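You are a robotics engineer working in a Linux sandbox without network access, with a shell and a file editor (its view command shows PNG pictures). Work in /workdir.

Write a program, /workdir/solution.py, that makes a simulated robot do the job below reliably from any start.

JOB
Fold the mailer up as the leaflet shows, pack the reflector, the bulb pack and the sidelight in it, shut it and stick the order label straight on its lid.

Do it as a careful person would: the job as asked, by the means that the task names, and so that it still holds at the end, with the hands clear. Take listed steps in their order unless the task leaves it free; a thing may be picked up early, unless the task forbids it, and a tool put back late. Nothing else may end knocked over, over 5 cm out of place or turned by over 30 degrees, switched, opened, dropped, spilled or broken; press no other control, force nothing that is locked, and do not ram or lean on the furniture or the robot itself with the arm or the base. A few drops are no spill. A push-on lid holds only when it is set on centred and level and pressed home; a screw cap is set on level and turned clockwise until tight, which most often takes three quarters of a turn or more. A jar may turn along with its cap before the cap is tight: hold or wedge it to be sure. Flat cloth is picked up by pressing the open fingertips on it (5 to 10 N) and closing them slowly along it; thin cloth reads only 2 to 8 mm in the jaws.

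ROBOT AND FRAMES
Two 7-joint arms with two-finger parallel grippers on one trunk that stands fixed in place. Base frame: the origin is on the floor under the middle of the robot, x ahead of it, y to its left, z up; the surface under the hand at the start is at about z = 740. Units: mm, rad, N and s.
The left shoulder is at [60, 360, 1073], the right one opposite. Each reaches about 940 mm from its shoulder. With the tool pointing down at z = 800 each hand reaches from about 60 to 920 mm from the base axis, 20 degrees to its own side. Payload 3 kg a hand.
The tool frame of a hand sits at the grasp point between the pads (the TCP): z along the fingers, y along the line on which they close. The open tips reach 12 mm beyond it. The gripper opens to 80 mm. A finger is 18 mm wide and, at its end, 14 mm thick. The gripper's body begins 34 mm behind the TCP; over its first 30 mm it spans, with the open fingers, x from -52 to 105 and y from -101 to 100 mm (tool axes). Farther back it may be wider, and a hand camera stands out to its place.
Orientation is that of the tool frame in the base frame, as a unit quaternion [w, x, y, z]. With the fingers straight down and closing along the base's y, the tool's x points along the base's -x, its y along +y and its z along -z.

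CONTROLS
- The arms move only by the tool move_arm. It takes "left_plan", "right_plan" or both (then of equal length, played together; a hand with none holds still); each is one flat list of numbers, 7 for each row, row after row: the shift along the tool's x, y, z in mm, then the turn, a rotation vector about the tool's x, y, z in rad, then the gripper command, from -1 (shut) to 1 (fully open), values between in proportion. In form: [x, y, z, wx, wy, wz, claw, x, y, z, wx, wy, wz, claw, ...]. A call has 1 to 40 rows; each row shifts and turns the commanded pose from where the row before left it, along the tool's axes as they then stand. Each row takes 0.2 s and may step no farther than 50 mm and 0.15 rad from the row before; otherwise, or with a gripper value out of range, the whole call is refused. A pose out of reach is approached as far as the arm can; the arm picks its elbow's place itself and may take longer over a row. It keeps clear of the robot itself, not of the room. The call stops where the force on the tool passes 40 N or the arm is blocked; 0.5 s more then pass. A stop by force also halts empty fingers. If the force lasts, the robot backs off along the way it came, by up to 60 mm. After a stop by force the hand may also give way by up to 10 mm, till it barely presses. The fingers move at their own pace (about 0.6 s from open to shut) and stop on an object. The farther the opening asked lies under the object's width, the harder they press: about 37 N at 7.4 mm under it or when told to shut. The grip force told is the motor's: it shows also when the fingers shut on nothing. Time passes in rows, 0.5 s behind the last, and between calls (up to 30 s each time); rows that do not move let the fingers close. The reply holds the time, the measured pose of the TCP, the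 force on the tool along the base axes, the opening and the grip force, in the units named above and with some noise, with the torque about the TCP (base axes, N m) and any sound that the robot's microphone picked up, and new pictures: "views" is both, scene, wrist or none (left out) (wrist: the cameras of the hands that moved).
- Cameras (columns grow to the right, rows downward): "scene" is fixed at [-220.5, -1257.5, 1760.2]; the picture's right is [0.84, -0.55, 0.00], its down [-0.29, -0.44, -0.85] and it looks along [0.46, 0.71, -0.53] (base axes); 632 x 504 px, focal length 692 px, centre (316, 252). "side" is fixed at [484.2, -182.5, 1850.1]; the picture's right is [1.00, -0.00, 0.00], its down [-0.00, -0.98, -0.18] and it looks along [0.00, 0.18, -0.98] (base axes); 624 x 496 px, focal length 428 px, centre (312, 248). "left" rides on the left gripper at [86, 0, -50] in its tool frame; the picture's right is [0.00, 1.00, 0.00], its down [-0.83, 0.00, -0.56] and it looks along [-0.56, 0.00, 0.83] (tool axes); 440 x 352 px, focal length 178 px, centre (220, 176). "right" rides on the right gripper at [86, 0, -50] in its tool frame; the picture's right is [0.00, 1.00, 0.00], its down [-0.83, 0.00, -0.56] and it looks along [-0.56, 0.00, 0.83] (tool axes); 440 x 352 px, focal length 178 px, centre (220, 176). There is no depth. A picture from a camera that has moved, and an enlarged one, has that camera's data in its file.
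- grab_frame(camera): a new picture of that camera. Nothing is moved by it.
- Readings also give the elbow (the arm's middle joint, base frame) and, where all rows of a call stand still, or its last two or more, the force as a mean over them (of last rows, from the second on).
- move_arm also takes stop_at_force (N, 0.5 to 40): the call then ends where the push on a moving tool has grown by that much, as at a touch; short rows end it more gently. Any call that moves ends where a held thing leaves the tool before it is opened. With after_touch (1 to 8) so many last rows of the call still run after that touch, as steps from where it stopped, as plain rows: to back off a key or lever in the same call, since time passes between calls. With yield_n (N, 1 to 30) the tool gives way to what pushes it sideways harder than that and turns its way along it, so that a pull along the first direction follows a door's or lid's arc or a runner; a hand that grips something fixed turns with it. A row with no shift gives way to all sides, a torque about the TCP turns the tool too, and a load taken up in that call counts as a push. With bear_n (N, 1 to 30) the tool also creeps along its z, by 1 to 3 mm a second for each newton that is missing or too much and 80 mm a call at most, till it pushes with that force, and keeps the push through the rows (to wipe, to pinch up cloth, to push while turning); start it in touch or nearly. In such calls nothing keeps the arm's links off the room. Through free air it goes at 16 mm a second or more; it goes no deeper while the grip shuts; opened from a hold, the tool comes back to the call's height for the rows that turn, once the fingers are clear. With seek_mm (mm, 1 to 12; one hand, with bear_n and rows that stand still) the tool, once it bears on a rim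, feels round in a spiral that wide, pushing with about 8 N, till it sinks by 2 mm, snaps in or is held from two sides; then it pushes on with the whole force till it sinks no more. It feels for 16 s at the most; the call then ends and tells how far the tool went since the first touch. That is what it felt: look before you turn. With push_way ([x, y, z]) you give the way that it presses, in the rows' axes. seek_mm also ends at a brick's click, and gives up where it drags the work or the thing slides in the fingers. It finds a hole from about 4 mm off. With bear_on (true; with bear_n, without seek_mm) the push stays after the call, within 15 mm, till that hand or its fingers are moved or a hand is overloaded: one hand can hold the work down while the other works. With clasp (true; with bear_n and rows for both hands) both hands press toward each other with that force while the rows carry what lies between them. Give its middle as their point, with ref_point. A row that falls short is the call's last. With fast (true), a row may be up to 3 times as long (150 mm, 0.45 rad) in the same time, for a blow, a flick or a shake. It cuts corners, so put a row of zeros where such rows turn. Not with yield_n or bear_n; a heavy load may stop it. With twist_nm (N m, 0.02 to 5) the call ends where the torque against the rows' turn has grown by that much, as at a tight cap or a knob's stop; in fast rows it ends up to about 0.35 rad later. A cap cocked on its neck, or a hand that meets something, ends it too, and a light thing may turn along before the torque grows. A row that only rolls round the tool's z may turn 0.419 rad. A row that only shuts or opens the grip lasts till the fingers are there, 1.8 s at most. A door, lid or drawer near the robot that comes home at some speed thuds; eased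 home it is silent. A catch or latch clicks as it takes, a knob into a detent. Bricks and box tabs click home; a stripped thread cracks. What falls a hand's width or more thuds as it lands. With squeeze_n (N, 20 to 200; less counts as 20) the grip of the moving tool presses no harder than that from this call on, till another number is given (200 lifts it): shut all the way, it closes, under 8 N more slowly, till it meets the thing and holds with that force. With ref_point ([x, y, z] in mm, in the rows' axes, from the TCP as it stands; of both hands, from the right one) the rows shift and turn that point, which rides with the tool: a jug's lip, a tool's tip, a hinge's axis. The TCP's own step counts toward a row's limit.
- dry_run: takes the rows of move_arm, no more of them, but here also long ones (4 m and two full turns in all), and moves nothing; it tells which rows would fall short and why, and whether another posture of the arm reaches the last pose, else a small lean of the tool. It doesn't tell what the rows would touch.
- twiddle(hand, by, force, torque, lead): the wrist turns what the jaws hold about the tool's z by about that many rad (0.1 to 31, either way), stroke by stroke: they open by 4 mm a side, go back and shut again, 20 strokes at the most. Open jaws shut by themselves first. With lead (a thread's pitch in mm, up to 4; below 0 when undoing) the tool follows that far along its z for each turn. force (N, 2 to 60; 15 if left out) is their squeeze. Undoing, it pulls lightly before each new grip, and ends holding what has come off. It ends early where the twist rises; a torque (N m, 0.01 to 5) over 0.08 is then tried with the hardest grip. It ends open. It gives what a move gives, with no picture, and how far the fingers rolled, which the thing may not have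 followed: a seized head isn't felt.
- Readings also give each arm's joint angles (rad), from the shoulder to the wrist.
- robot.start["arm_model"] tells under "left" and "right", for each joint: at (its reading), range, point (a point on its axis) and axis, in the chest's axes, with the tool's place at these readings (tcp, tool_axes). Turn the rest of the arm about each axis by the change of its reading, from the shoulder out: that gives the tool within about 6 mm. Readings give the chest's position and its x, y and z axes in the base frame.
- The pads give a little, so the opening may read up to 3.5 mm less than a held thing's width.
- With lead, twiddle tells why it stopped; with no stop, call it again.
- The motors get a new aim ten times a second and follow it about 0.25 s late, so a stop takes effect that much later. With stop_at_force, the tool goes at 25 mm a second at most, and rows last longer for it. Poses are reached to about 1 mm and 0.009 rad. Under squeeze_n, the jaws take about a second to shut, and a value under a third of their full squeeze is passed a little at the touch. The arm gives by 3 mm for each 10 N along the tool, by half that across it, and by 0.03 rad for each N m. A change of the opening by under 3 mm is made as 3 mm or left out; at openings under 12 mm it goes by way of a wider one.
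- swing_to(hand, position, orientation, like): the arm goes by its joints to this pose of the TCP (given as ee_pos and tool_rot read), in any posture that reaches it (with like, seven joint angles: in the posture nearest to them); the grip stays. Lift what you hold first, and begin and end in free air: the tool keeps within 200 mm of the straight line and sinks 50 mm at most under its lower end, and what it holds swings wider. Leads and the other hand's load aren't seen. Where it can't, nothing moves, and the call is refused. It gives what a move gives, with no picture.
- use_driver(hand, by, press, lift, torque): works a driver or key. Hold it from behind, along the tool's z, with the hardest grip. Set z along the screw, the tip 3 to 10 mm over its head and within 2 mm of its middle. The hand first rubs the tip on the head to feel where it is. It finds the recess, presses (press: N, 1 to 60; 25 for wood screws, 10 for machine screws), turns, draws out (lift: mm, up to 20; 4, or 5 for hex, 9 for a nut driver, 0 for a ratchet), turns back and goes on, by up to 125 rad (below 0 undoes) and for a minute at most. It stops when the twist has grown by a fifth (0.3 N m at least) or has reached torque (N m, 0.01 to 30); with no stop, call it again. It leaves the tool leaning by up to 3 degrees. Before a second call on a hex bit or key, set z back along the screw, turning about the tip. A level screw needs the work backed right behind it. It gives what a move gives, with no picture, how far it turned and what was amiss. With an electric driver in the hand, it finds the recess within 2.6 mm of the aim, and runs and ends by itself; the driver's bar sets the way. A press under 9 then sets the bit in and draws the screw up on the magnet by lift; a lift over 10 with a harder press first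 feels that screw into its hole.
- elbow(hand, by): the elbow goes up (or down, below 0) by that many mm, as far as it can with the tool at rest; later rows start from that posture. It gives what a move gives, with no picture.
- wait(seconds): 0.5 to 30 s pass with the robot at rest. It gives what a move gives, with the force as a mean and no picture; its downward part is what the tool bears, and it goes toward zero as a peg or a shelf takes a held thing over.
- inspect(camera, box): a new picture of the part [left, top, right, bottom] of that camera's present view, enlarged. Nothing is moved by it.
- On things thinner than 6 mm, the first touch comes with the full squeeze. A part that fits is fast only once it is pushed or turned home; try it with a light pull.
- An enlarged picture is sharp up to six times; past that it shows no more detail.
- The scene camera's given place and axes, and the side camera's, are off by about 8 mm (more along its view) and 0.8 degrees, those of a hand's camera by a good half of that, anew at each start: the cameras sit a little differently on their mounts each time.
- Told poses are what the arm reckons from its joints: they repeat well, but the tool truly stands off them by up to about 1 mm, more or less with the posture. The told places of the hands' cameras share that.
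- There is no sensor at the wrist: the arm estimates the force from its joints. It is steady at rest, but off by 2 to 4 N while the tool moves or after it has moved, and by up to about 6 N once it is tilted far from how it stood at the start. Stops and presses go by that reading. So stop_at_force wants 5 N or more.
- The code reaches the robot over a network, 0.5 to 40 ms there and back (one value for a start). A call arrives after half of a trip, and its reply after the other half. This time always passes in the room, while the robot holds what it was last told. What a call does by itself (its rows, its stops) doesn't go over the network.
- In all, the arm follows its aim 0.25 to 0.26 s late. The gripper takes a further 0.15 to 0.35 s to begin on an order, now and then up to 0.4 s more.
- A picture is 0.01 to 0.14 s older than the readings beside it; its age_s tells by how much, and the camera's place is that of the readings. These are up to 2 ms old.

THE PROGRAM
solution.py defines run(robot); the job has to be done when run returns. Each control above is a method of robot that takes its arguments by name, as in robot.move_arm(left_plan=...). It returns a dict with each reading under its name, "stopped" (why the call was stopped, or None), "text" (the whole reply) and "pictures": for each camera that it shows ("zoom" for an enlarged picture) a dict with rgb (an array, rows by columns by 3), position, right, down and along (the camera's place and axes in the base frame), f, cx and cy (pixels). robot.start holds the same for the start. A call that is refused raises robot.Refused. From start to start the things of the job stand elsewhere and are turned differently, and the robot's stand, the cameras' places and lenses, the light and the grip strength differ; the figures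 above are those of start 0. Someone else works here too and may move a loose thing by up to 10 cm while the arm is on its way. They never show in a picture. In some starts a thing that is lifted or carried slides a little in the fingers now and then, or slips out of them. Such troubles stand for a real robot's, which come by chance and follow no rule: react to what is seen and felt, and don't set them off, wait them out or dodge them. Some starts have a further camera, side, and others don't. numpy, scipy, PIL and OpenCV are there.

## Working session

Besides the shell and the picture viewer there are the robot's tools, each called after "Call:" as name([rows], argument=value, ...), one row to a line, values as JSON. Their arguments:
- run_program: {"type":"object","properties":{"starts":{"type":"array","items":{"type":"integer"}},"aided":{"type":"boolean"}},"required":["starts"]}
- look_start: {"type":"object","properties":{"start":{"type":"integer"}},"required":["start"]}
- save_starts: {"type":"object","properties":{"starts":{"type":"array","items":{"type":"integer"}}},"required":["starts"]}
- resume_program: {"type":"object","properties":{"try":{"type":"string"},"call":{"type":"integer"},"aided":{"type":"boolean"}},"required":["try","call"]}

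Start 0 reads:
t: 0.0
left_ee_pos: [621.5, 237.6, 988.3]
left_tool_rot: [0.0, 0.001, 1.0, 0.0]
left_contact_force: [0.0, 0.0, 0.0]
left_wrist_torque: [0.0, 0.0, 0.0]
left_width: 79.9
left_grip_force: 0.0
left_joint angles: [0.129, 0.171, 0.087, 2.073, -0.019, 0.897, 0.227]
left_elbow: [193.0, 335.0, 1370.0]
right_ee_pos: [471.0, -226.9, 1070.1]
right_tool_rot: [-0.001, 0.001, 1.0, 0.0]
right_contact_force: [0.0, 0.0, 0.0]
right_wrist_torque: [0.0, 0.0, 0.0]
right_width: 79.9
right_grip_force: 0.1
right_joint angles: [0.173, -0.347, 0.133, 2.44, 0.052, 1.047, 0.272]
right_elbow: [27.7, -355.0, 1398.0]
chest position: [0.1, -0.1, 1073.0]
chest axes: [[1.0, -0.0002, 0.0], [0.0002, 1.0, 0.0], [0.0, 0.0, 1.0]]
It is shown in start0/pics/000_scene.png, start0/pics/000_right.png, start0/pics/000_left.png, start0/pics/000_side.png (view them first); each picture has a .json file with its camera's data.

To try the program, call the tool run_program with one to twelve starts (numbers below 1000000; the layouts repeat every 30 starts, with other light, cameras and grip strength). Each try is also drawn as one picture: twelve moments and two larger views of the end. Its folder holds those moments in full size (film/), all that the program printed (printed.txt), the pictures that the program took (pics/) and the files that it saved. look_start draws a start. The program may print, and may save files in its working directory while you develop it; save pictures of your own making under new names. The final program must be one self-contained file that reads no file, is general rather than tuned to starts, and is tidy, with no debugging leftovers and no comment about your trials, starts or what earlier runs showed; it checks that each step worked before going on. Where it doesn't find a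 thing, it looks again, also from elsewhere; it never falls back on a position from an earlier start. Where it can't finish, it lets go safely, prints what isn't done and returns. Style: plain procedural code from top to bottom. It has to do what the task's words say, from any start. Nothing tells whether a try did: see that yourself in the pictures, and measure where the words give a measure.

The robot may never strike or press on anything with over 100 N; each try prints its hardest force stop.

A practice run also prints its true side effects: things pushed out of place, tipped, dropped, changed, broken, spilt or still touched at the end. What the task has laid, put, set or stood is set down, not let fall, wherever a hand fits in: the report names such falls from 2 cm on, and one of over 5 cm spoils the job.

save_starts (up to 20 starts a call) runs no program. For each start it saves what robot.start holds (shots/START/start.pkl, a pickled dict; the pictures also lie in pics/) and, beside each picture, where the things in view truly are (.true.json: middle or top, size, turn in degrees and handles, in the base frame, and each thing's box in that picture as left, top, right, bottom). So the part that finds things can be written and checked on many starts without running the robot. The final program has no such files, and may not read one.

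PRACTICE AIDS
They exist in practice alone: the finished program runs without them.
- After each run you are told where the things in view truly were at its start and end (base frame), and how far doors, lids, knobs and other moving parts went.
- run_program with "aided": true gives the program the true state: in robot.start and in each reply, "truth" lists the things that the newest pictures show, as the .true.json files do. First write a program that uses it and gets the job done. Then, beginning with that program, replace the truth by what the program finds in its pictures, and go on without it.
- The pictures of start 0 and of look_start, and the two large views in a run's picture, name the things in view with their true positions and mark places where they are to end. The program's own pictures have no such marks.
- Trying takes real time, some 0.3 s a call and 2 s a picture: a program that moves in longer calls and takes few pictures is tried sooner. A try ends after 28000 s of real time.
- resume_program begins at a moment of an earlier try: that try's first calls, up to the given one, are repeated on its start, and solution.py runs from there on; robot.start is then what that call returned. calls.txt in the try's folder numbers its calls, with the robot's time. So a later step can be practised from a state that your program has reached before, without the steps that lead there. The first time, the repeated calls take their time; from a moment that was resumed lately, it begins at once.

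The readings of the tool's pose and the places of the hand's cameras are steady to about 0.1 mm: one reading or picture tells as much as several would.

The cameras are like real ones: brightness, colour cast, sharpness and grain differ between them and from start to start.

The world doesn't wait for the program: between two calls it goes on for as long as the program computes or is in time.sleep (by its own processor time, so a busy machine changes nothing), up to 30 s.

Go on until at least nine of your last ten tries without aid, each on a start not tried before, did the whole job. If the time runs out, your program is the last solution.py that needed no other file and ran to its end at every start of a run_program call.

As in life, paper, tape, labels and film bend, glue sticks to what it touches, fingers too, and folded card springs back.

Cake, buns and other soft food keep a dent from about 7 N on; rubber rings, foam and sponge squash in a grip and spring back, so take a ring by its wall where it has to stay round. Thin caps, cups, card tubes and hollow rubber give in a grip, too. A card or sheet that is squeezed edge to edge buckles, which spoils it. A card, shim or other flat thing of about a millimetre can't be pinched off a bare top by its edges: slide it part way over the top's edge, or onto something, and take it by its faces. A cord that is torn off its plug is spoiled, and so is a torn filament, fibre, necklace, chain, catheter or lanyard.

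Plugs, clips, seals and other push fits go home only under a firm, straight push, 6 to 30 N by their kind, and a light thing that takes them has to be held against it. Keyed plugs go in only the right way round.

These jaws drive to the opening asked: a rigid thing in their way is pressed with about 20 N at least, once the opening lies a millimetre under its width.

```bash
cd /workdir; ls -laR . | head -60; cat start0/pics/*.json; nproc; free -g; python3 -V
```

```text
.:
total 16
drwxr-xr-x  4 agent agent 4096 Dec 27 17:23 .
drwxr-xr-x 22 root  root  4096 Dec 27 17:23 ..
drwxr-xr-x  2 agent agent 4096 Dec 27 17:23 pics
drwxr-xr-x  3 agent agent 4096 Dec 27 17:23 start0

./pics:
total 8
drwxr-xr-x 2 agent agent 4096 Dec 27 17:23 .
drwxr-xr-x 4 agent agent 4096 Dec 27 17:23 ..

./start0:
total 12
drwxr-xr-x 3 agent agent 4096 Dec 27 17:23 .
drwxr-xr-x 4 agent agent 4096 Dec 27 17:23 ..
drwxr-xr-x 2 agent agent 4096 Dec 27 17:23 pics

./start0/pics:
total 1328
drwxr-xr-x 2 agent agent   4096 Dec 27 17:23 .
drwxr-xr-x 3 agent agent   4096 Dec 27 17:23 ..
-rw-r--r-- 1 agent agent    195 Jan  1  1970 000_left.json
-rw-r--r-- 1 agent agent 182783 Jan  1  1970 000_left.png
-rw-r--r-- 1 agent agent    195 Jan  1  1970 000_right.json
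-rw-r--r-- 1 agent agent 265296 Jan  1  1970 000_right.png
-rw-r--r-- 1 agent agent    195 Jan  1  1970 000_scene.json
-rw-r--r-- 1 agent agent 418529 Jan  1  1970 000_scene.png
-rw-r--r-- 1 agent agent    194 Jan  1  1970 000_side.json
-rw-r--r-- 1 agent agent 461886 Jan  1  1970 000_side.png
{"position": [535.0, 238.0, 1039.4], "right": [0.0001, 1.0, -0.0001], "down": [0.8267, -0.0001, 0.5626], "along": [0.5626, -0.0002, -0.8267], "f": 178.2, "cx": 220.0, "cy": 176.0, "age_s": 0.104}{"position": [384.5, -226.2, 1121.2], "right": [-0.0002, 1.0, 0.0007], "down": [0.8272, -0.0002, 0.5619], "along": [0.5619, 0.0007, -0.8272], "f": 178.2, "cx": 220.0, "cy": 176.0, "age_s": 0.127}{"position": [-220.5, -1257.5, 1760.2], "right": [0.8384, -0.545, 0.0], "down": [-0.288, -0.443, -0.849], "along": [0.4627, 0.7118, -0.5284], "f": 692.4, "cx": 316.0, "cy": 252.0, "age_s": 0.112}{"position": [484.2, -182.5, 1850.1], "right": [1.0, -0.0006, 0.0], "down": [-0.0006, -0.9843, -0.1763], "along": [0.0001, 0.1763, -0.9843], "f": 428.4, "cx": 312.0, "cy": 248.0, "age_s": 0.125}2
               total        used        free      shared  buff/cache   available
Mem:               3           0           3           0           0           3
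Swap:              0           0           0
Python 3.13.15
```

View /workdir/start0/pics/000_scene.png

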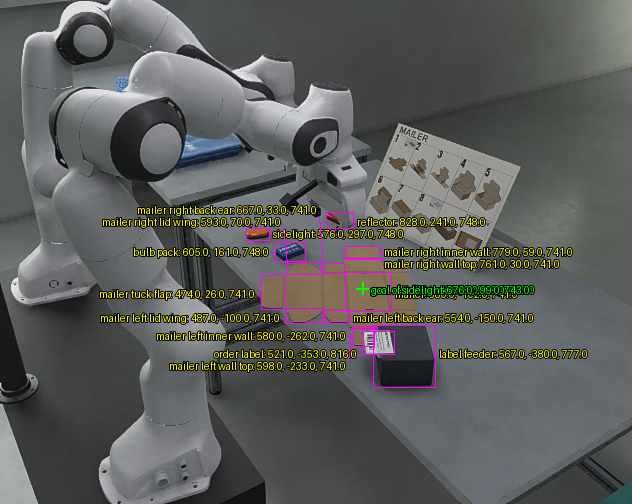

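View /workdir/start0/pics/000_side.png

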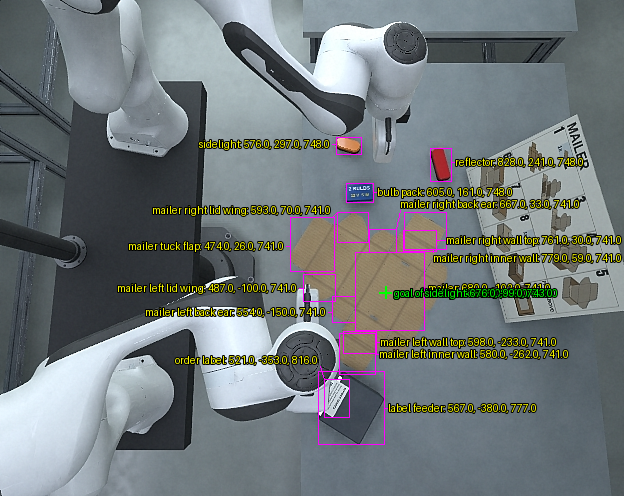

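View /workdir/start0/pics/000_left.png

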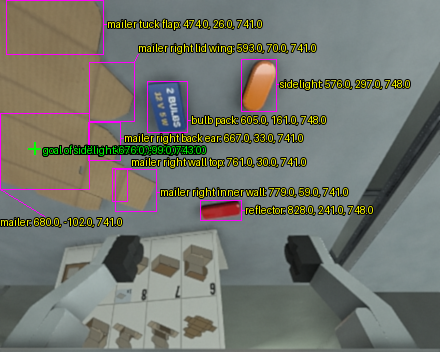

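View /workdir/start0/pics/000_right.png

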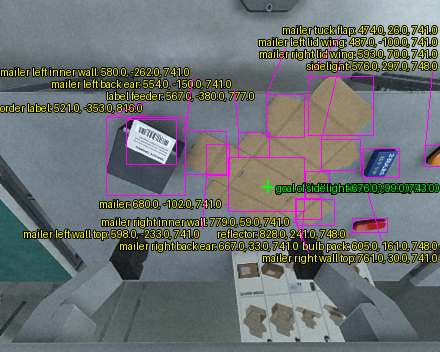

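Call:
save_starts(starts=[0,1,2,3,4,5,6,7,8,9,10,11,12,13,14,15,16,17,18,19])

```text
shots/0: start.pkl, pics/000_scene.true.json, pics/000_right.true.json, pics/000_left.true.json, pics/000_side.true.json
shots/1: start.pkl, pics/000_scene.true.json, pics/000_right.true.json, pics/000_left.true.json, pics/000_side.true.json
shots/2: start.pkl, pics/000_scene.true.json, pics/000_right.true.json, pics/000_left.true.json, pics/000_side.true.json
shots/3: start.pkl, pics/000_scene.true.json, pics/000_right.true.json, pics/000_left.true.json, pics/000_side.true.json
shots/4: start.pkl, pics/000_scene.true.json, pics/000_right.true.json, pics/000_left.true.json, pics/000_side.true.json
shots/5: start.pkl, pics/000_scene.true.json, pics/000_right.true.json, pics/000_left.true.json, pics/000_side.true.json
shots/6: start.pkl, pics/000_scene.true.json, pics/000_right.true.json, pics/000_left.true.json, pics/000_side.true.json
shots/7: start.pkl, pics/000_scene.true.json, pics/000_right.true.json, pics/000_left.true.json, pics/000_side.true.json
shots/8: start.pkl, pics/000_scene.true.json, pics/000_right.true.json, pics/000_left.true.json, pics/000_side.true.json
shots/9: start.pkl, pics/000_scene.true.json, pics/000_right.true.json, pics/000_left.true.json, pics/000_side.true.json
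shots/10: start.pkl, pics/000_scene.true.json, pics/000_right.true.json, pics/000_left.true.json, pics/000_side.true.json
shots/11: start.pkl, pics/000_scene.true.json, pics/000_right.true.json, pics/000_left.true.json, pics/000_side.true.json
shots/12: start.pkl, pics/000_scene.true.json, pics/000_right.true.json, pics/000_left.true.json, pics/000_side.true.json
shots/13: start.pkl, pics/000_scene.true.json, pics/000_right.true.json, pics/000_left.true.json, pics/000_side.true.json
shots/14: start.pkl, pics/000_scene.true.json, pics/000_right.true.json, pics/000_left.true.json, pics/000_side.true.json
shots/15: start.pkl, pics/000_scene.true.json, pics/000_right.true.json, pics/000_left.true.json, pics/000_side.true.json
shots/16: start.pkl, pics/000_scene.true.json, pics/000_right.true.json, pics/000_left.true.json, pics/000_side.true.json
shots/17: start.pkl, pics/000_scene.true.json, pics/000_right.true.json, pics/000_left.true.json, pics/000_side.true.json
shots/18: start.pkl, pics/000_scene.true.json, pics/000_right.true.json, pics/000_left.true.json, pics/000_side.true.json
shots/19: start.pkl, pics/000_scene.true.json, pics/000_right.true.json, pics/000_left.true.json, pics/000_side.true.json
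```

```bash
cd /workdir; cat > solution.py <<'E'
import numpy as np
from PIL import Image
def run(robot):
    print(robot.start.keys())
    print(robot.start['text'])
    print(robot.start.get('arm_model'))
    print(robot.start.get('truth'))
    print([m for m in dir(robot)])
    for cam,box in [('scene',[365,115,525,255]),('scene',[380,120,455,190]),('scene',[440,135,520,215]),('scene',[365,165,440,235]),('scene',[430,185,505,255]),('side',[460,110,624,320]),('side',[280,200,460,380]),('scene',[340,310,445,395])]:
        r=robot.inspect(camera=cam,box=box)
        print(r['text'], r['pictures'].keys(), r['pictures']['zoom']['rgb'].shape)
E
```

```text
(no output)
```

Call:
run_program(starts=[0], aided=true)

```text
start 0: the program ran to its end; ended at 0 s after 8 calls; force stops 0; side effects: none; picture: runs/002_start0/film.png
truly, at the start (base frame, mm): mailer middle [680.0, -102.0, 741.0], turned 58.0 degrees; reflector middle [828.0, 241.0, 748.0], turned -78.0 degrees; mailer inside top [676.0, -99.0, 743.0], turned 58.0 degrees; bulb pack middle [605.0, 161.0, 748.0], turned 3.0 degrees; sidelight middle [576.0, 297.0, 748.0], turned 163.0 degrees; order label middle [521.0, -353.0, 816.0], turned -121.0 degrees; mailer right lid wing middle [593.0, 70.0, 741.0], turned to 0.0 degrees (shut 90.0, open 0.0); mailer right back ear middle [667.0, 33.0, 741.0], turned to 0.0 degrees (shut 90.0, open 0.0); mailer right inner wall middle [779.0, 59.0, 741.0], turned to -0.0 degrees (shut 90.0, open 0.0); label feeder middle [567.0, -380.0, 777.0], turned -121.0 degrees; mailer left back ear middle [554.0, -150.0, 741.0], turned to 0.0 degrees (shut 90.0, open 0.0); mailer left inner wall middle [580.0, -262.0, 741.0], turned to -0.0 degrees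 (shut 90.0, open 0.0); mailer right wall top middle [761.0, 30.0, 741.0], turned to -0.0 degrees (shut 90.0, open 0.0); mailer left wall top middle [598.0, -233.0, 741.0], turned to -0.0 degrees (shut 90.0, open 0.0); mailer left lid wing middle [487.0, -100.0, 741.0], turned to 0.0 degrees (shut 90.0, open 0.0); mailer tuck flap middle [474.0, 26.0, 741.0], turned to -0.0 degrees (shut 90.0, open 0.0)
truly, at the end (base frame, mm): mailer middle [680.0, -102.0, 741.0], turned 58.0 degrees; reflector middle [828.0, 241.0, 748.0], turned -78.0 degrees; mailer inside top [676.0, -99.0, 743.0], turned 58.0 degrees; bulb pack middle [605.0, 161.0, 748.0], turned 3.0 degrees; sidelight middle [576.0, 297.0, 748.0], turned 163.0 degrees; order label middle [521.0, -353.0, 816.0], turned -121.0 degrees; mailer right lid wing middle [593.0, 70.0, 741.0], turned to 0.0 degrees (shut 90.0, open 0.0); mailer right back ear middle [667.0, 33.0, 741.0], turned to 0.0 degrees (shut 90.0, open 0.0); mailer right inner wall middle [779.0, 59.0, 741.0], turned to -0.0 degrees (shut 90.0, open 0.0); label feeder middle [567.0, -380.0, 777.0], turned -121.0 degrees; mailer left back ear middle [554.0, -150.0, 741.0], turned to 0.0 degrees (shut 90.0, open 0.0); mailer left inner wall middle [580.0, -262.0, 741.0], turned to -0.0 degrees (shut 90.0, open 0.0); mailer right wall top middle [761.0, 30.0, 741.0], turned to -0.0 degrees (shut 90.0, open 0.0); mailer left wall top middle [598.0, -233.0, 741.0], turned to -0.0 degrees (shut 90.0, open 0.0); mailer left lid wing middle [487.0, -100.0, 741.0], turned to 0.0 degrees (shut 90.0, open 0.0); mailer tuck flap middle [474.0, 26.0, 741.0], turned to -0.0 degrees (shut 90.0, open 0.0)
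truly, parts that move: mailer right lid wing turns from 90 (shut) to 0 (open) degrees: 0 at the start, 0 to 0 on the way, 0 at the end; mailer right back ear turns from 90 (shut) to 0 (open) degrees: 0 at the start, 0 to 0 on the way, 0 at the end; mailer right inner wall turns from 90 (shut) to 0 (open) degrees: -0 at the start, -0 to -0 on the way, -0 at the end; mailer left back ear turns from 90 (shut) to 0 (open) degrees: 0 at the start, 0 to 0 on the way, 0 at the end; mailer left inner wall turns from 90 (shut) to 0 (open) degrees: -0 at the start, -0 to -0 on the way, -0 at the end; mailer right wall top turns from 90 (shut) to 0 (open) degrees: -0 at the start, -0 to -0 on the way, -0 at the end; mailer left wall top turns from 90 (shut) to 0 (open) degrees: -0 at the start, -0 to -0 on the way, -0 at the end; mailer left lid wing turns from 90 (shut) to 0 (open) degrees: 0 at the start, 0 to 0 on the way, 0 at the end
 0.0]}, {'name': 'label feeder', 'centre': [567.0, -380.0, 777.0], 'size': [120.0, 118.0, 75.0], 'yaw': -121.0, 'tilt': 0, 'foot_top_z': [740.0, 815.0]}, {'name': 'mailer left back ear', 'centre': [554.0, -150.0, 741.0], 'handles': [[548.0, -166.0, 741.0]], 'moves': 'turns', 'axis': [-0.85, 0.53, 0.0], 'pivot': [564.0, -130.0, 741.0], 'now': 0.0, 'shut_open': [90.0, 0.0]}, {'name': 'mailer left inner wall', 'centre': [580.0, -262.0, 741.0], 'handles': [[568.0, -282.0, 741.0]], 'moves': 'turns', 'axis': [-0.85, 0.53, 0.0], 'pivot': [597.0, -236.0, 741.0], 'now': -0.0, 'shut_open': [90.0, 0.0]}, {'name': 'mailer right wall top', 'centre': [761.0, 30.0, 741.0], 'moves': 'turns', 'axis': [0.85, -0.53, 0.0], 'pivot': [759.0, 27.0, 741.0], 'now': -0.0, 'shut_open': [90.0, 0.0]}, {'name': 'mailer left wall top', 'centre': [598.0, -233.0, 741.0], 'moves':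 'turns', 'axis': [-0.85, 0.53, 0.0], 'pivot': [600.0, -230.0, 741.0], 'now': -0.0, 'shut_open': [90.0, 0.0]}, {'name': 'mailer left lid wing', 'centre': [487.0, -100.0, 741.0], 'handles': [[467.0, -115.0, 741.0]], 'moves': 'turns', 'axis': [-0.85, 0.53, 0.0], 'pivot': [501.0, -81.0, 741.0], 'now': 0.0, 'shut_open': [90.0, 0.0]}, {'name': 'mailer tuck flap', 'centre': [474.0, 26.0, 741.0], 'handles': [[457.0, 36.0, 741.0]], 'moves': 'turns', 'axis': [0.53, 0.85, 0.0], 'pivot': [498.0, 11.0, 741.0], 'now': -0.0, 'shut_open': [90.0, 0.0]}]
['Refused', '__class__', '__delattr__', '__dict__', '__dir__', '__doc__', '__eq__', '__firstlineno__', '__format__', '__ge__', '__getattr__', '__getattribute__', '__getstate__', '__gt__', '__hash__', '__init__', '__init_subclass__', '__le__', '__lt__', '__module__', '__ne__', '__new__', '__reduce__', '__reduce_ex__', '__repr__', '__setattr__', '__sizeof__', '__static_attributes__', '__str__', '__subclasshook__', '__weakref__', '_answer', '_n', 'start']
3.60 times; it has an f, cx and cy of its own dict_keys(['zoom']) (504, 632, 3)
7.20 times; it has an f, cx and cy of its own dict_keys(['zoom']) (504, 632, 3)
6.30 times; it has an f, cx and cy of its own dict_keys(['zoom']) (504, 632, 3)
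7.20 times; it has an f, cx and cy of its own dict_keys(['zoom']) (504, 632, 3)
7.20 times; it has an f, cx and cy of its own dict_keys(['zoom']) (504, 632, 3)
2.36 times; it has an f, cx and cy of its own dict_keys(['zoom']) (496, 624, 3)
2.76 times; it has an f, cx and cy of its own dict_keys(['zoom']) (496, 624, 3)
5.93 times; it has an f, cx and cy of its own dict_keys(['zoom']) (504, 632, 3)
```

```bash
cd /workdir; ls -R runs/002_start0 | head -50; head -c 7000 runs/002_start0/printed.txt; echo; cat shots/0/pics/000_side.true.json
```

```text
runs/002_start0:
calls.txt
film
film.png
pics
printed.txt
solution.py

runs/002_start0/film:
00_0s.png
01_0s.png
02_0s.png
03_0s.png
04_0s.png
05_0s.png
06_0s.png
07_0s.png
08_0s.png
09_0s.png
10_0s.png
11_0s.png

runs/002_start0/pics:
000_left.json
000_left.png
000_right.json
000_right.png
000_scene.json
000_scene.png
000_side.json
000_side.png
001_zoom.json
001_zoom.png
002_zoom.json
002_zoom.png
003_zoom.json
003_zoom.png
004_zoom.json
004_zoom.png
005_zoom.json
005_zoom.png
006_zoom.json
006_zoom.png
007_zoom.json
007_zoom.png
008_zoom.json
008_zoom.png
dict_keys(['stopped', 'text', 't', 'left_ee_pos', 'left_tool_rot', 'left_contact_force', 'left_wrist_torque', 'left_width', 'left_grip_force', 'left_joint angles', 'left_elbow', 'right_ee_pos', 'right_tool_rot', 'right_contact_force', 'right_wrist_torque', 'right_width', 'right_grip_force', 'right_joint angles', 'right_elbow', 'chest position', 'chest axes', 'truth', 'pictures', 'arm_model'])
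t: 0.0
left_ee_pos: [621.5, 237.6, 988.3]
left_tool_rot: [0.0, 0.001, 1.0, 0.0]
left_contact_force: [0.0, 0.0, 0.0]
left_wrist_torque: [0.0, 0.0, 0.0]
left_width: 79.9
left_grip_force: 0.0
left_joint angles: [0.129, 0.171, 0.087, 2.073, -0.019, 0.897, 0.227]
left_elbow: [193.0, 335.0, 1370.0]
right_ee_pos: [471.0, -226.9, 1070.1]
right_tool_rot: [-0.001, 0.001, 1.0, 0.0]
right_contact_force: [0.0, 0.0, 0.0]
right_wrist_torque: [0.0, 0.0, 0.0]
right_width: 79.9
right_grip_force: 0.1
right_joint angles: [0.173, -0.347, 0.133, 2.44, 0.052, 1.047, 0.272]
right_elbow: [27.7, -355.0, 1398.0]
chest position: [0.1, -0.1, 1073.0]
chest axes: [[1.0, -0.0002, 0.0], [0.0002, 1.0, 0.0], [0.0, 0.0, 1.0]]
{'left': {'at': [0.12985, 0.17157, 0.08709, 2.0738, -0.01868, 0.89692, 0.22637], 'range': [[-2.86234, 2.86234], [-1.72788, 1.72788], [-2.86234, 2.86234], [0.10472, 3.03687], [-2.86234, 2.86234], [-0.57596, 3.12414], [-3.64774, 2.07694]], 'point': [[60.0, 360.0, 0.0], [60.0, 360.0, 0.0], [113.5, 353.0, 311.4], [192.9, 335.4, 297.3], [535.7, 257.6, 122.1], [535.7, 257.6, 122.1], [621.4, 237.8, 15.1]], 'axis': [[0.0, 0.0, -1.0], [0.1295, 0.9916, 0.0], [-0.1694, 0.0221, -0.9853], [0.214, 0.9767, -0.0149], [-0.7612, 0.1763, 0.6241], [0.2254, 0.9743, -0.0002], [0.0, 0.0002, 1.0]], 'slides': [False, False, False, False, False, False, False], 'tcp': [621.4, 237.7, -84.9], 'tool_axes': [[-1.0, 0.001, 0.0], [0.001, 1.0, -0.0002], [0.0, -0.0002, -1.0]]}, 'right': {'at': [0.17331, -0.34784, 0.13212, 2.44049, 0.05271, 1.04755, 0.27192], 'range': [[-2.86234, 2.86234], [-1.72788, 1.72788], [-2.86234, 2.86234], [0.10472, 3.03687], [-2.86234, 2.86234], [-0.57596, 3.12414], [-3.64774, 2.07694]], 'point': [[60.0, -360.0, 0.0], [60.0, -360.0, 0.0], [-46.1, -378.6, 297.1], [27.8, -354.6, 325.0], [386.6, -250.3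, 204.1], [386.6, -250.3, 204.1], [471.3, -226.6, 97.1]], 'axis': [[0.0, 0.0, 1.0], [-0.1724, 0.985, 0.0], [-0.3358, -0.0588, 0.9401], [-0.2929, 0.9551, -0.0449], [0.8341, 0.2322, -0.5004], [-0.2678, 0.9635, 0.0007], [-0.0009, 0.0005, -1.0]], 'slides': [False, False, False, False, False, False, False], 'tcp': [471.2, -226.6, -2.9], 'tool_axes': [[-1.0, 0.0008, 0.0009], [0.0008, 1.0, 0.0005], [-0.0009, 0.0005, -1.0]]}}
[{'name': 'mailer', 'centre': [680.0, -102.0, 741.0], 'size': [176.0, 103.0, 3.0], 'yaw': 58.0, 'tilt': 0, 'foot_top_z': [740.0, 743.0]}, {'name': 'reflector', 'centre': [828.0, 241.0, 748.0], 'size': [90.0, 36.0, 16.0], 'yaw': -78.0, 'tilt': 0, 'foot_top_z': [740.0, 756.0]}, {'name': 'mailer inside', 'top': [676.0, -99.0, 743.0], 'size': [132.0, 76.0], 'yaw': 58.0}, {'name': 'bulb pack', 'centre': [605.0, 161.0, 748.0], 'size': [70.0, 44.0, 16.0], 'yaw': 3.0, 'tilt': 0, 'foot_top_z': [740.0, 756.0]}, {'name': 'sidelight', 'centre': [576.0, 297.0, 748.0], 'size': [70.0, 36.0, 16.0], 'yaw': 163.0, 'tilt': 0, 'foot_top_z': [740.0, 756.0]}, {'name': 'order label', 'centre': [521.0, -353.0, 816.0], 'size': [76.0, 58.0, 0.0], 'yaw': -121.0, 'tilt': 0, 'foot_top_z': [815.0, 816.0]}, {'name': 'mailer right lid wing', 'centre': [593.0, 70.0, 741.0], 'handles': [[596.0, 95.0, 741.0]], 'moves': 'turns', 'axis': [0.85, -0.53, 0.0], 'pivot': [582.0, 50.0, 741.0], 'now': 0.0, 'shut_open': [90.0, 0.0]}, {'name': 'mailer right back ear', 'centre': [667.0, 33.0, 741.0], 'handles': [[679.0, 45.0, 741.0]], 'moves': 'turns', 'axis': [0.85, -0.53, 0.0], 'pivot': [653.0, 15.0, 741.0], 'now': 0.0, 'shut_open': [90.0, 0.0]}, {'name': 'mailer right inner wall', 'centre': [779.0, 59.0, 741.0], 'handles': [[791.0, 79.0, 741.0]], 'moves': 'turns', 'axis': [0.85, -0.53, 0.0], 'pivot':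 [763.0, 33.0, 741.0], 'now': -0.0, 'shut_open': [90.0, 0.0]}, {'name': 'label feeder', 'centre': [567.0, -380.0, 777.0], 'size': [120.0, 118.0, 75.0], 'yaw': -121.0, 'tilt': 0, 'foot_top_z': [740.0, 815.0]}, {'name': 'mailer left back ear', 'centre': [554.0, -150.0, 741.0], 'handles': [[548.0, -166.0, 741.0]], 'moves': 'turns', 'axis': [-0.85, 0.53, 0.0], 'pivot': [564.0, -130.0, 741.0], 'now': 0.0, 'shut_open': [90.0, 0.0]}, {'name': 'mailer left inner wall', 'centre': [580.0, -262.0, 741.0], 'handles': [[568.0, -282.0, 741.0]], 'moves': 'turns', 'axis': [-0.85, 0.53, 0.0], 'pivot': [597.0, -236.0, 741.0], 'now': -0.0, 'shut_open': [90.0, 0.0]}, {'name': 'mailer right wall top', 'centre': [761.0, 30.0, 741.0], 'moves': 'turns', 'axis': [0.85, -0.53, 0.0], 'pivot': [759.0, 27.0, 741.0], 'now': -0.0, 'shut_open': [90.0, 0.0]}, {'name': 'mailer left wall top', 'centre': [598.0, -233.0, 741.0], 'moves': 'turns', 'axis': [-0.85, 0.53, 0.0], 'pivot': [600.0, -230.0, 741.0], 'now': -0.0, 'shut_open': [90.0, 0.0]}, {'name': 'mailer left lid wing', 'centre': [487.0, -100.0, 741.0], 'handles': [[467.0, -115.0, 741.0]], 'moves': 'turns', 'axis': [-0.85, 0.53, 0.0], 'pivot': [501.0, -81.0, 741.0], 'now': 0.0, 'shut_open': [90.0, 0.0]}, {'name': 'mailer tuck flap', 'centre': [474.0, 26.0, 741.0], 'handles': [[457.0, 36.0, 741.0]], 'moves': 'turns', 'axis': [0.53, 0.85, 0.0], 'pivot': [498.0, 11.0, 741.0], 'now': -0.0, 'shut_open': [90.0, 0.0]}]
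['Refused', '__class__', '__delattr__', '__dict__', '__dir__', '__doc__', '__eq__', '__firstlineno__', '__format__', '__ge__', '__getattr__', '__getattribute__', '__getstate__', '__gt__', '__hash__', '__init__', '__init_subclass__', '__le__', '__lt__', '__module__', '__ne__', '__new__', '__reduce__', '__reduce_ex__', '__repr__', '__setattr__', '__sizeof__', '__static_attributes__', '__str__', '__subclasshook__', '__weakref__', '_answer', '_n', 'start']
3.60 times; it has an f, cx and cy of its own dict_keys(['zoom']) (504, 632, 3)
7.20 times; it has an f, cx and cy of its own dict_keys(['zoom']) (504, 632, 3)
6.30 times; it has an f, cx and cy of its own dict_keys(['zoom']) (504, 632, 3)
7.20 times; it has an f, cx and cy of its own dict_keys(['zoom']) (504, 632, 3)
7.20 times; it has an f, cx and cy of its own dict_keys(['zoom']) (504, 632, 3)
2.36 times; it has an f, cx and cy of its own dict_keys(['zoom']) (496, 624, 3)
2.76 times; it has an f, cx and cy of its own dict_keys(['zoom']) (496, 624, 3)
5.93 times; it has an f, cx and cy of its own dict_keys(['zoom']) (504, 632, 3)

{"time_s": 0.0, "things": [{"name": "mailer", "centre": [680.0, -102.0, 741.0], "size": [176.0, 103.0, 3.0], "yaw": 58.0, "tilt": 0, "foot_top_z": [740.0, 743.0], "box": [355, 252, 424, 330]}, {"name": "reflector", "centre": [828.0, 241.0, 748.0], "size": [90.0, 36.0, 16.0], "yaw": -78.0, "tilt": 0, "foot_top_z": [740.0, 756.0], "box": [430, 148, 451, 181]}, {"name": "mailer inside", "top": [676.0, -99.0, 743.0], "size": [132.0, 76.0], "yaw": 58.0}, {"name": "bulb pack", "centre": [605.0, 161.0, 748.0], "size": [70.0, 44.0, 16.0], "yaw": 3.0, "tilt": 0, "foot_top_z": [740.0, 756.0], "box": [346, 183, 373, 202]}, {"name": "sidelight", "centre": [576.0, 297.0, 748.0], "size": [70.0, 36.0, 16.0],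 "yaw": 163.0, "tilt": 0, "foot_top_z": [740.0, 756.0], "box": [336, 137, 361, 154]}, {"name": "order label", "centre": [521.0, -353.0, 816.0], "size": [76.0, 58.0, 0.0], "yaw": -121.0, "tilt": 0, "foot_top_z": [815.0, 816.0], "box": [324, 379, 349, 417]}, {"name": "mailer right lid wing", "centre": [593.0, 70.0, 741.0], "handles": [[596.0, 95.0, 741.0]], "moves": "turns", "axis": [0.85, -0.53, 0.0], "pivot": [582.0, 50.0, 741.0], "now": 0.0, "shut_open": [90.0, 0.0], "box": [337, 212, 368, 242]}, {"name": "mailer right back ear", "centre": [667.0, 33.0, 741.0], "handles": [[679.0, 45.0, 741.0]], "moves": "turns", "axis": [0.85, -0.53, 0.0], "pivot": [653.0, 15.0, 741.0], "now": 0.0, "shut_open": [90.0, 0.0], "box": [369, 229, 396, 252]}, {"name": "mailer right inner wall", "centre": [779.0, 59.0, 741.0], "handles": [[791.0, 79.0, 741.0]], "moves": "turns", "axis": [0.85, -0.53, 0.0], "pivot": [763.0, 33.0, 741.0], "now": -0.0, "shut_open": [90.0, 0.0], "box": [404, 212, 446, 249]}, {"name": "label feeder", "centre": [567.0, -380.0, 777.0], "size": [120.0, 118.0, 75.0], "yaw": -121.0, "tilt": 0, "foot_top_z": [740.0, 815.0], "box": [318, 371, 384, 444]}, {"name": "mailer left back ear", "centre": [554.0, -150.0, 741.0], "handles": [[548.0, -166.0, 741.0]], "moves": "turns", "axis": [-0.85, 0.53, 0.0], "pivot": [564.0, -130.0, 741.0], "now": 0.0, "shut_open": [90.0, 0.0], "box": [332, 296, 355, 322]}, {"name": "mailer left inner wall", "centre": [580.0, -262.0, 741.0], "handles": [[568.0, -282.0, 741.0]], "moves": "turns", "axis": [-0.85, 0.53, 0.0], "pivot": [597.0, -236.0, 741.0], "now": -0.0, "shut_open": [90.0, 0.0], "box": [339, 333, 375, 374]}, {"name": "mailer right wall top", "centre": [761.0, 30.0, 741.0], "moves": "turns", "axis": [0.85, -0.53, 0.0], "pivot": [759.0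, 27.0, 741.0], "now": -0.0, "shut_open": [90.0, 0.0], "box": [403, 230, 436, 251]}, {"name": "mailer left wall top", "centre": [598.0, -233.0, 741.0], "moves": "turns", "axis": [-0.85, 0.53, 0.0], "pivot": [600.0, -230.0, 741.0], "now": -0.0, "shut_open": [90.0, 0.0], "box": [343, 331, 376, 353]}, {"name": "mailer left lid wing", "centre": [487.0, -100.0, 741.0], "handles": [[467.0, -115.0, 741.0]], "moves": "turns", "axis": [-0.85, 0.53, 0.0], "pivot": [501.0, -81.0, 741.0], "now": 0.0, "shut_open": [90.0, 0.0], "box": [303, 274, 335, 301]}, {"name": "mailer tuck flap", "centre": [474.0, 26.0, 741.0], "handles": [[457.0, 36.0, 741.0]], "moves": "turns", "axis": [0.53, 0.85, 0.0], "pivot": [498.0, 11.0, 741.0], "now": -0.0, "shut_open": [90.0, 0.0], "box": [290, 217, 334, 271]}]}
```

View /workdir/runs/002_start0/pics/001_zoom.png

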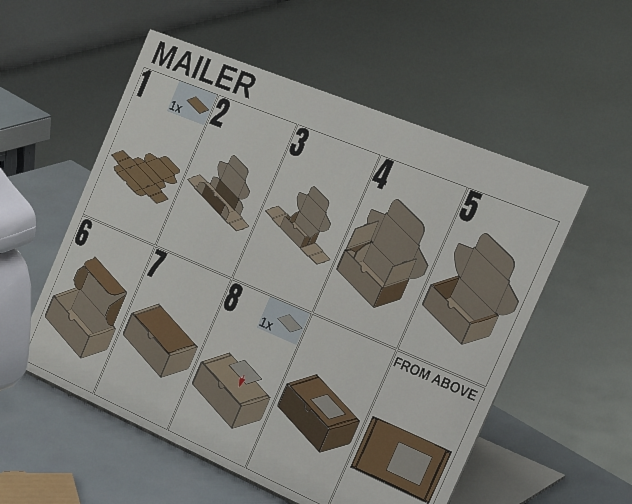

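View /workdir/runs/002_start0/pics/007_zoom.png

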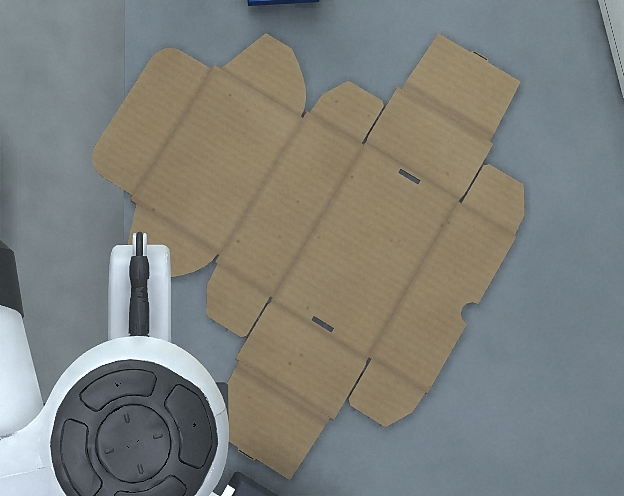

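View /workdir/runs/002_start0/pics/008_zoom.png

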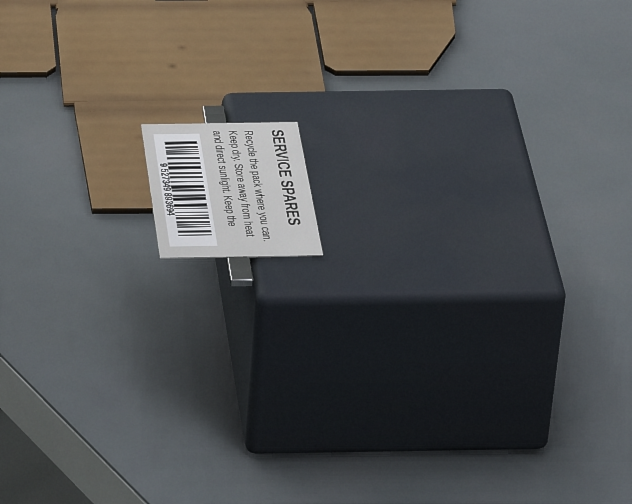

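```bash
cd /workdir; mkdir -p tmp; python3 -c "
from PIL import Image
ims=[Image.open(f'runs/002_start0/pics/00{i}_zoom.png') for i in (2,3,4,5)]
W=Image.new('RGB',(632*2,504*2))
for i,im in enumerate(ims): W.paste(im,((i%2)*632,(i//2)*504))
W.save('tmp/leaf.png')
W=Image.new('RGB',(400*5,318*4))
for i in range(20):
    W.paste(Image.open(f'shots/{i}/pics/000_side.png').resize((400,318)),((i%5)*400,(i//5)*318))
W.save('tmp/sides.png')
"
python3 - <<'E'
import json,glob,pickle
import numpy as np
for s in range(20):
    T={}
    for f in glob.glob(f'/workdir/shots/{s}/pics/*.true.json'):
        for t in json.load(open(f))['things']: T[t['name']]=t
    st=pickle.load(open(f'/workdir/shots/{s}/start.pkl','rb'))
    print(s, ' | '.join(f"{n[:6]} {T[n]['centre']} {T[n]['size']} {T[n]['yaw']}".replace('.0','') for n in ['mailer','reflector','bulb pack','sidelight','order label','label feeder'] if n in T), list(st['pictures'].keys()), st['chest position'])
E
```

```text
0 mailer [680, -102, 741] [176, 103, 3] 58 | reflec [828, 241, 748] [90, 36, 16] -78 | bulb p [605, 161, 748] [70, 44, 16] 3 | sideli [576, 297, 748] [70, 36, 16] 163 | order  [521, -353, 816] [76, 58, 0] -121 | label  [567, -380, 777] [120, 118, 75] -121 ['scene', 'right', 'left', 'side'] [0.1, -0.1, 1073.0]
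1 mailer [425, -123, 741] [176, 103, 3] -122 | reflec [487, 207, 748] [90, 36, 16] 76 | bulb p [380, 181, 748] [70, 44, 16] 72 | sideli [638, 94, 748] [70, 36, 16] 61 | order  [385, -580, 816] [76, 58, 0] -52 | label  [427, -547, 777] [120, 118, 75] -52 ['scene', 'right', 'left', 'side'] [0.1, -0.1, 1073.0]
2 mailer [535, -46, 741] [176, 103, 3] 162 | reflec [494, 191, 748] [90, 36, 16] 9 | bulb p [643, 165, 748] [70, 44, 16] 16 | sideli [467, 394, 748] [70, 36, 16] -1 | order  [614, -418, 816] [76, 58, 0] -87 | label  [668, -416, 777] [120, 118, 75] -87 ['scene', 'right', 'left', 'side'] [-0.0, -0.2, 1073.0]
3 mailer [531, -278, 741] [176, 103, 3] -17 | reflec [530, 100, 748] [90, 36, 16] -9 | bulb p [480, 286, 748] [70, 44, 16] -55 | sideli [605, 215, 748] [70, 36, 16] -40 | order  [497, -510, 816] [76, 58, 0] -90 | label  [551, -510, 777] [120, 118, 75] -90 ['scene', 'right', 'left', 'side'] [0.1, -0.0, 1072.8]
4 mailer [472, 40, 741] [176, 103, 3] -111 | reflec [532, 387, 748] [90, 36, 16] 16 | bulb p [744, 193, 748] [70, 44, 16] 160 | sideli [409, 261, 748] [70, 36, 16] 97 | order  [445, -419, 816] [76, 58, 0] -70 ['scene', 'right', 'left', 'side'] [0.1, 0.1, 1072.9]
5 mailer [736, -32, 741] [176, 103, 3] 77 | reflec [559, 216, 748] [90, 36, 16] -66 | bulb p [654, 229, 748] [70, 44, 16] -29 | sideli [648, 339, 748] [70, 36, 16] -18 | order  [519, -300, 816] [76, 58, 0] -99 | label  [573, -308, 777] [120, 118, 75] -99 ['scene', 'right', 'left', 'side'] [0.1, -0.1, 1073.0]
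6 mailer [423, -80, 741] [176, 103, 3] -105 | reflec [368, 369, 748] [90, 36, 16] 151 | bulb p [605, 141, 748] [70, 44, 16] -56 | sideli [350, 199, 748] [70, 36, 16] 51 | order  [562, -411, 816] [76, 58, 0] -88 | label  [616, -409, 777] [120, 118, 75] -88 ['scene', 'right', 'left', 'side'] [-0.0, 0.0, 1073.0]
7 mailer [556, -207, 741] [176, 103, 3] 131 | reflec [318, 174, 748] [90, 36, 16] 85 | bulb p [328, 13, 748] [70, 44, 16] -46 | sideli [500, 117, 748] [70, 36, 16] -110 | order  [422, -600, 816] [76, 58, 0] -77 ['scene', 'right', 'left', 'side'] [0.1, -0.0, 1072.9]
8 mailer [462, -143, 741] [176, 103, 3] -53 | reflec [416, 139, 748] [90, 36, 16] -143 | bulb p [541, 307, 748] [70, 44, 16] 119 | sideli [646, 122, 748] [70, 36, 16] -149 | order  [429, -435, 816] [76, 58, 0] -97 ['scene', 'right', 'left', 'side'] [0.1, -0.1, 1072.9]
9 mailer [402, -63, 741] [176, 103, 3] -112 | reflec [281, 283, 748] [90, 36, 16] -68 | bulb p [515, 328, 748] [70, 44, 16] -128 | sideli [400, 285, 748] [70, 36, 16] 153 | order  [424, -430, 816] [76, 58, 0] -84 ['scene', 'right', 'left', 'side'] [0.2, -0.1, 1073.1]
10 mailer [499, -79, 741] [176, 103, 3] 115 | reflec [481, 268, 748] [90, 36, 16] 170 | bulb p [581, 217, 748] [70, 44, 16] 112 | sideli [326, 194, 748] [70, 36, 16] 75 | order  [470, -412, 816] [76, 58, 0] -118 | label  [518, -437, 777] [120, 118, 75] -118 ['scene', 'right', 'left', 'side'] [-0.0, -0.1, 1073.0]
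11 mailer [488, -59, 741] [176, 103, 3] 74 | reflec [361, 186, 748] [90, 36, 16] 77 | bulb p [634, 265, 748] [70, 44, 16] -27 | sideli [492, 321, 748] [70, 36, 16] -120 | order  [534, -407, 816] [76, 58, 0] -114 | label  [583, -429, 777] [120, 118, 75] -114 ['scene', 'right', 'left', 'side'] [-0.0, 0.1, 1073.0]
12 mailer [507, 13, 741] [176, 103, 3] 124 | reflec [366, 320, 748] [90, 36, 16] -39 | bulb p [612, 308, 748] [70, 44, 16] 22 | sideli [506, 276, 748] [70, 36, 16] 109 | order  [361, -458, 816] [76, 58, 0] -97 ['scene', 'right', 'left', 'side'] [0.0, -0.1, 1073.2]
13 mailer [638, -58, 741] [176, 103, 3] -180 | reflec [595, 225, 748] [90, 36, 16] 28 | bulb p [730, 257, 748] [70, 44, 16] -164 | sideli [542, 378, 748] [70, 36, 16] 48 | order  [521, -472, 816] [76, 58, 0] -78 | label  [574, -461, 777] [120, 118, 75] -78 ['scene', 'right', 'left', 'side'] [-0.0, -0.1, 1073.1]
14 mailer [422, -136, 741] [176, 103, 3] 14 | reflec [491, 263, 748] [90, 36, 16] -117 | bulb p [568, 80, 748] [70, 44, 16] 176 | sideli [398, 197, 748] [70, 36, 16] -158 | order  [354, -568, 816] [76, 58, 0] -75 | label  [406, -554, 777] [120, 118, 75] -75 ['scene', 'right', 'left', 'side'] [0.2, -0.0, 1072.9]
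15 mailer [417, -90, 741] [176, 103, 3] -76 | reflec [481, 256, 748] [90, 36, 16] -106 | bulb p [635, 122, 748] [70, 44, 16] -137 | sideli [616, 266, 748] [70, 36, 16] 54 | order  [388, -410, 816] [76, 58, 0] -114 | label  [437, -432, 777] [120, 118, 75] -114 ['scene', 'right', 'left', 'side'] [-0.0, -0.0, 1073.1]
16 mailer [399, -116, 741] [176, 103, 3] -97 | reflec [551, 97, 748] [90, 36, 16] -25 | bulb p [509, 237, 748] [70, 44, 16] 145 | sideli [395, 198, 748] [70, 36, 16] 157 | order  [369, -465, 816] [76, 58, 0] -117 ['scene', 'right', 'left', 'side'] [-0.0, 0.0, 1073.2]
17 mailer [355, 33, 741] [176, 103, 3] -78 | reflec [494, 385, 748] [90, 36, 16] -25 | bulb p [648, 320, 748] [70, 44, 16] 54 | sideli [544, 220, 748] [70, 36, 16] -54 | order  [474, -350, 816] [76, 58, 0] -71 | label  [525, -332, 777] [120, 118, 75] -71 ['scene', 'right', 'left', 'side'] [-0.0, -0.0, 1073.1]
18 mailer [429, -202, 741] [176, 103, 3] -112 | reflec [427, 118, 748] [90, 36, 16] -20 | bulb p [483, 233, 748] [70, 44, 16] -99 | sideli [592, 110, 748] [70, 36, 16] -41 | order  [542, -474, 816] [76, 58, 0] -70 | label  [592, -455, 777] [120, 118, 75] -70 ['scene', 'right', 'left', 'side'] [-0.0, -0.1, 1072.9]
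19 mailer [407, -74, 741] [176, 103, 3] -70 | reflec [372, 265, 748] [90, 36, 16] -122 | bulb p [559, 163, 748] [70, 44, 16] 118 | sideli [461, 371, 748] [70, 36, 16] 71 | order  [567, -335, 816] [76, 58, 0] -122 | label  [613, -363, 777] [120, 118, 75] -122 ['scene', 'right', 'left', 'side'] [0.0, 0.1, 1072.9]
```

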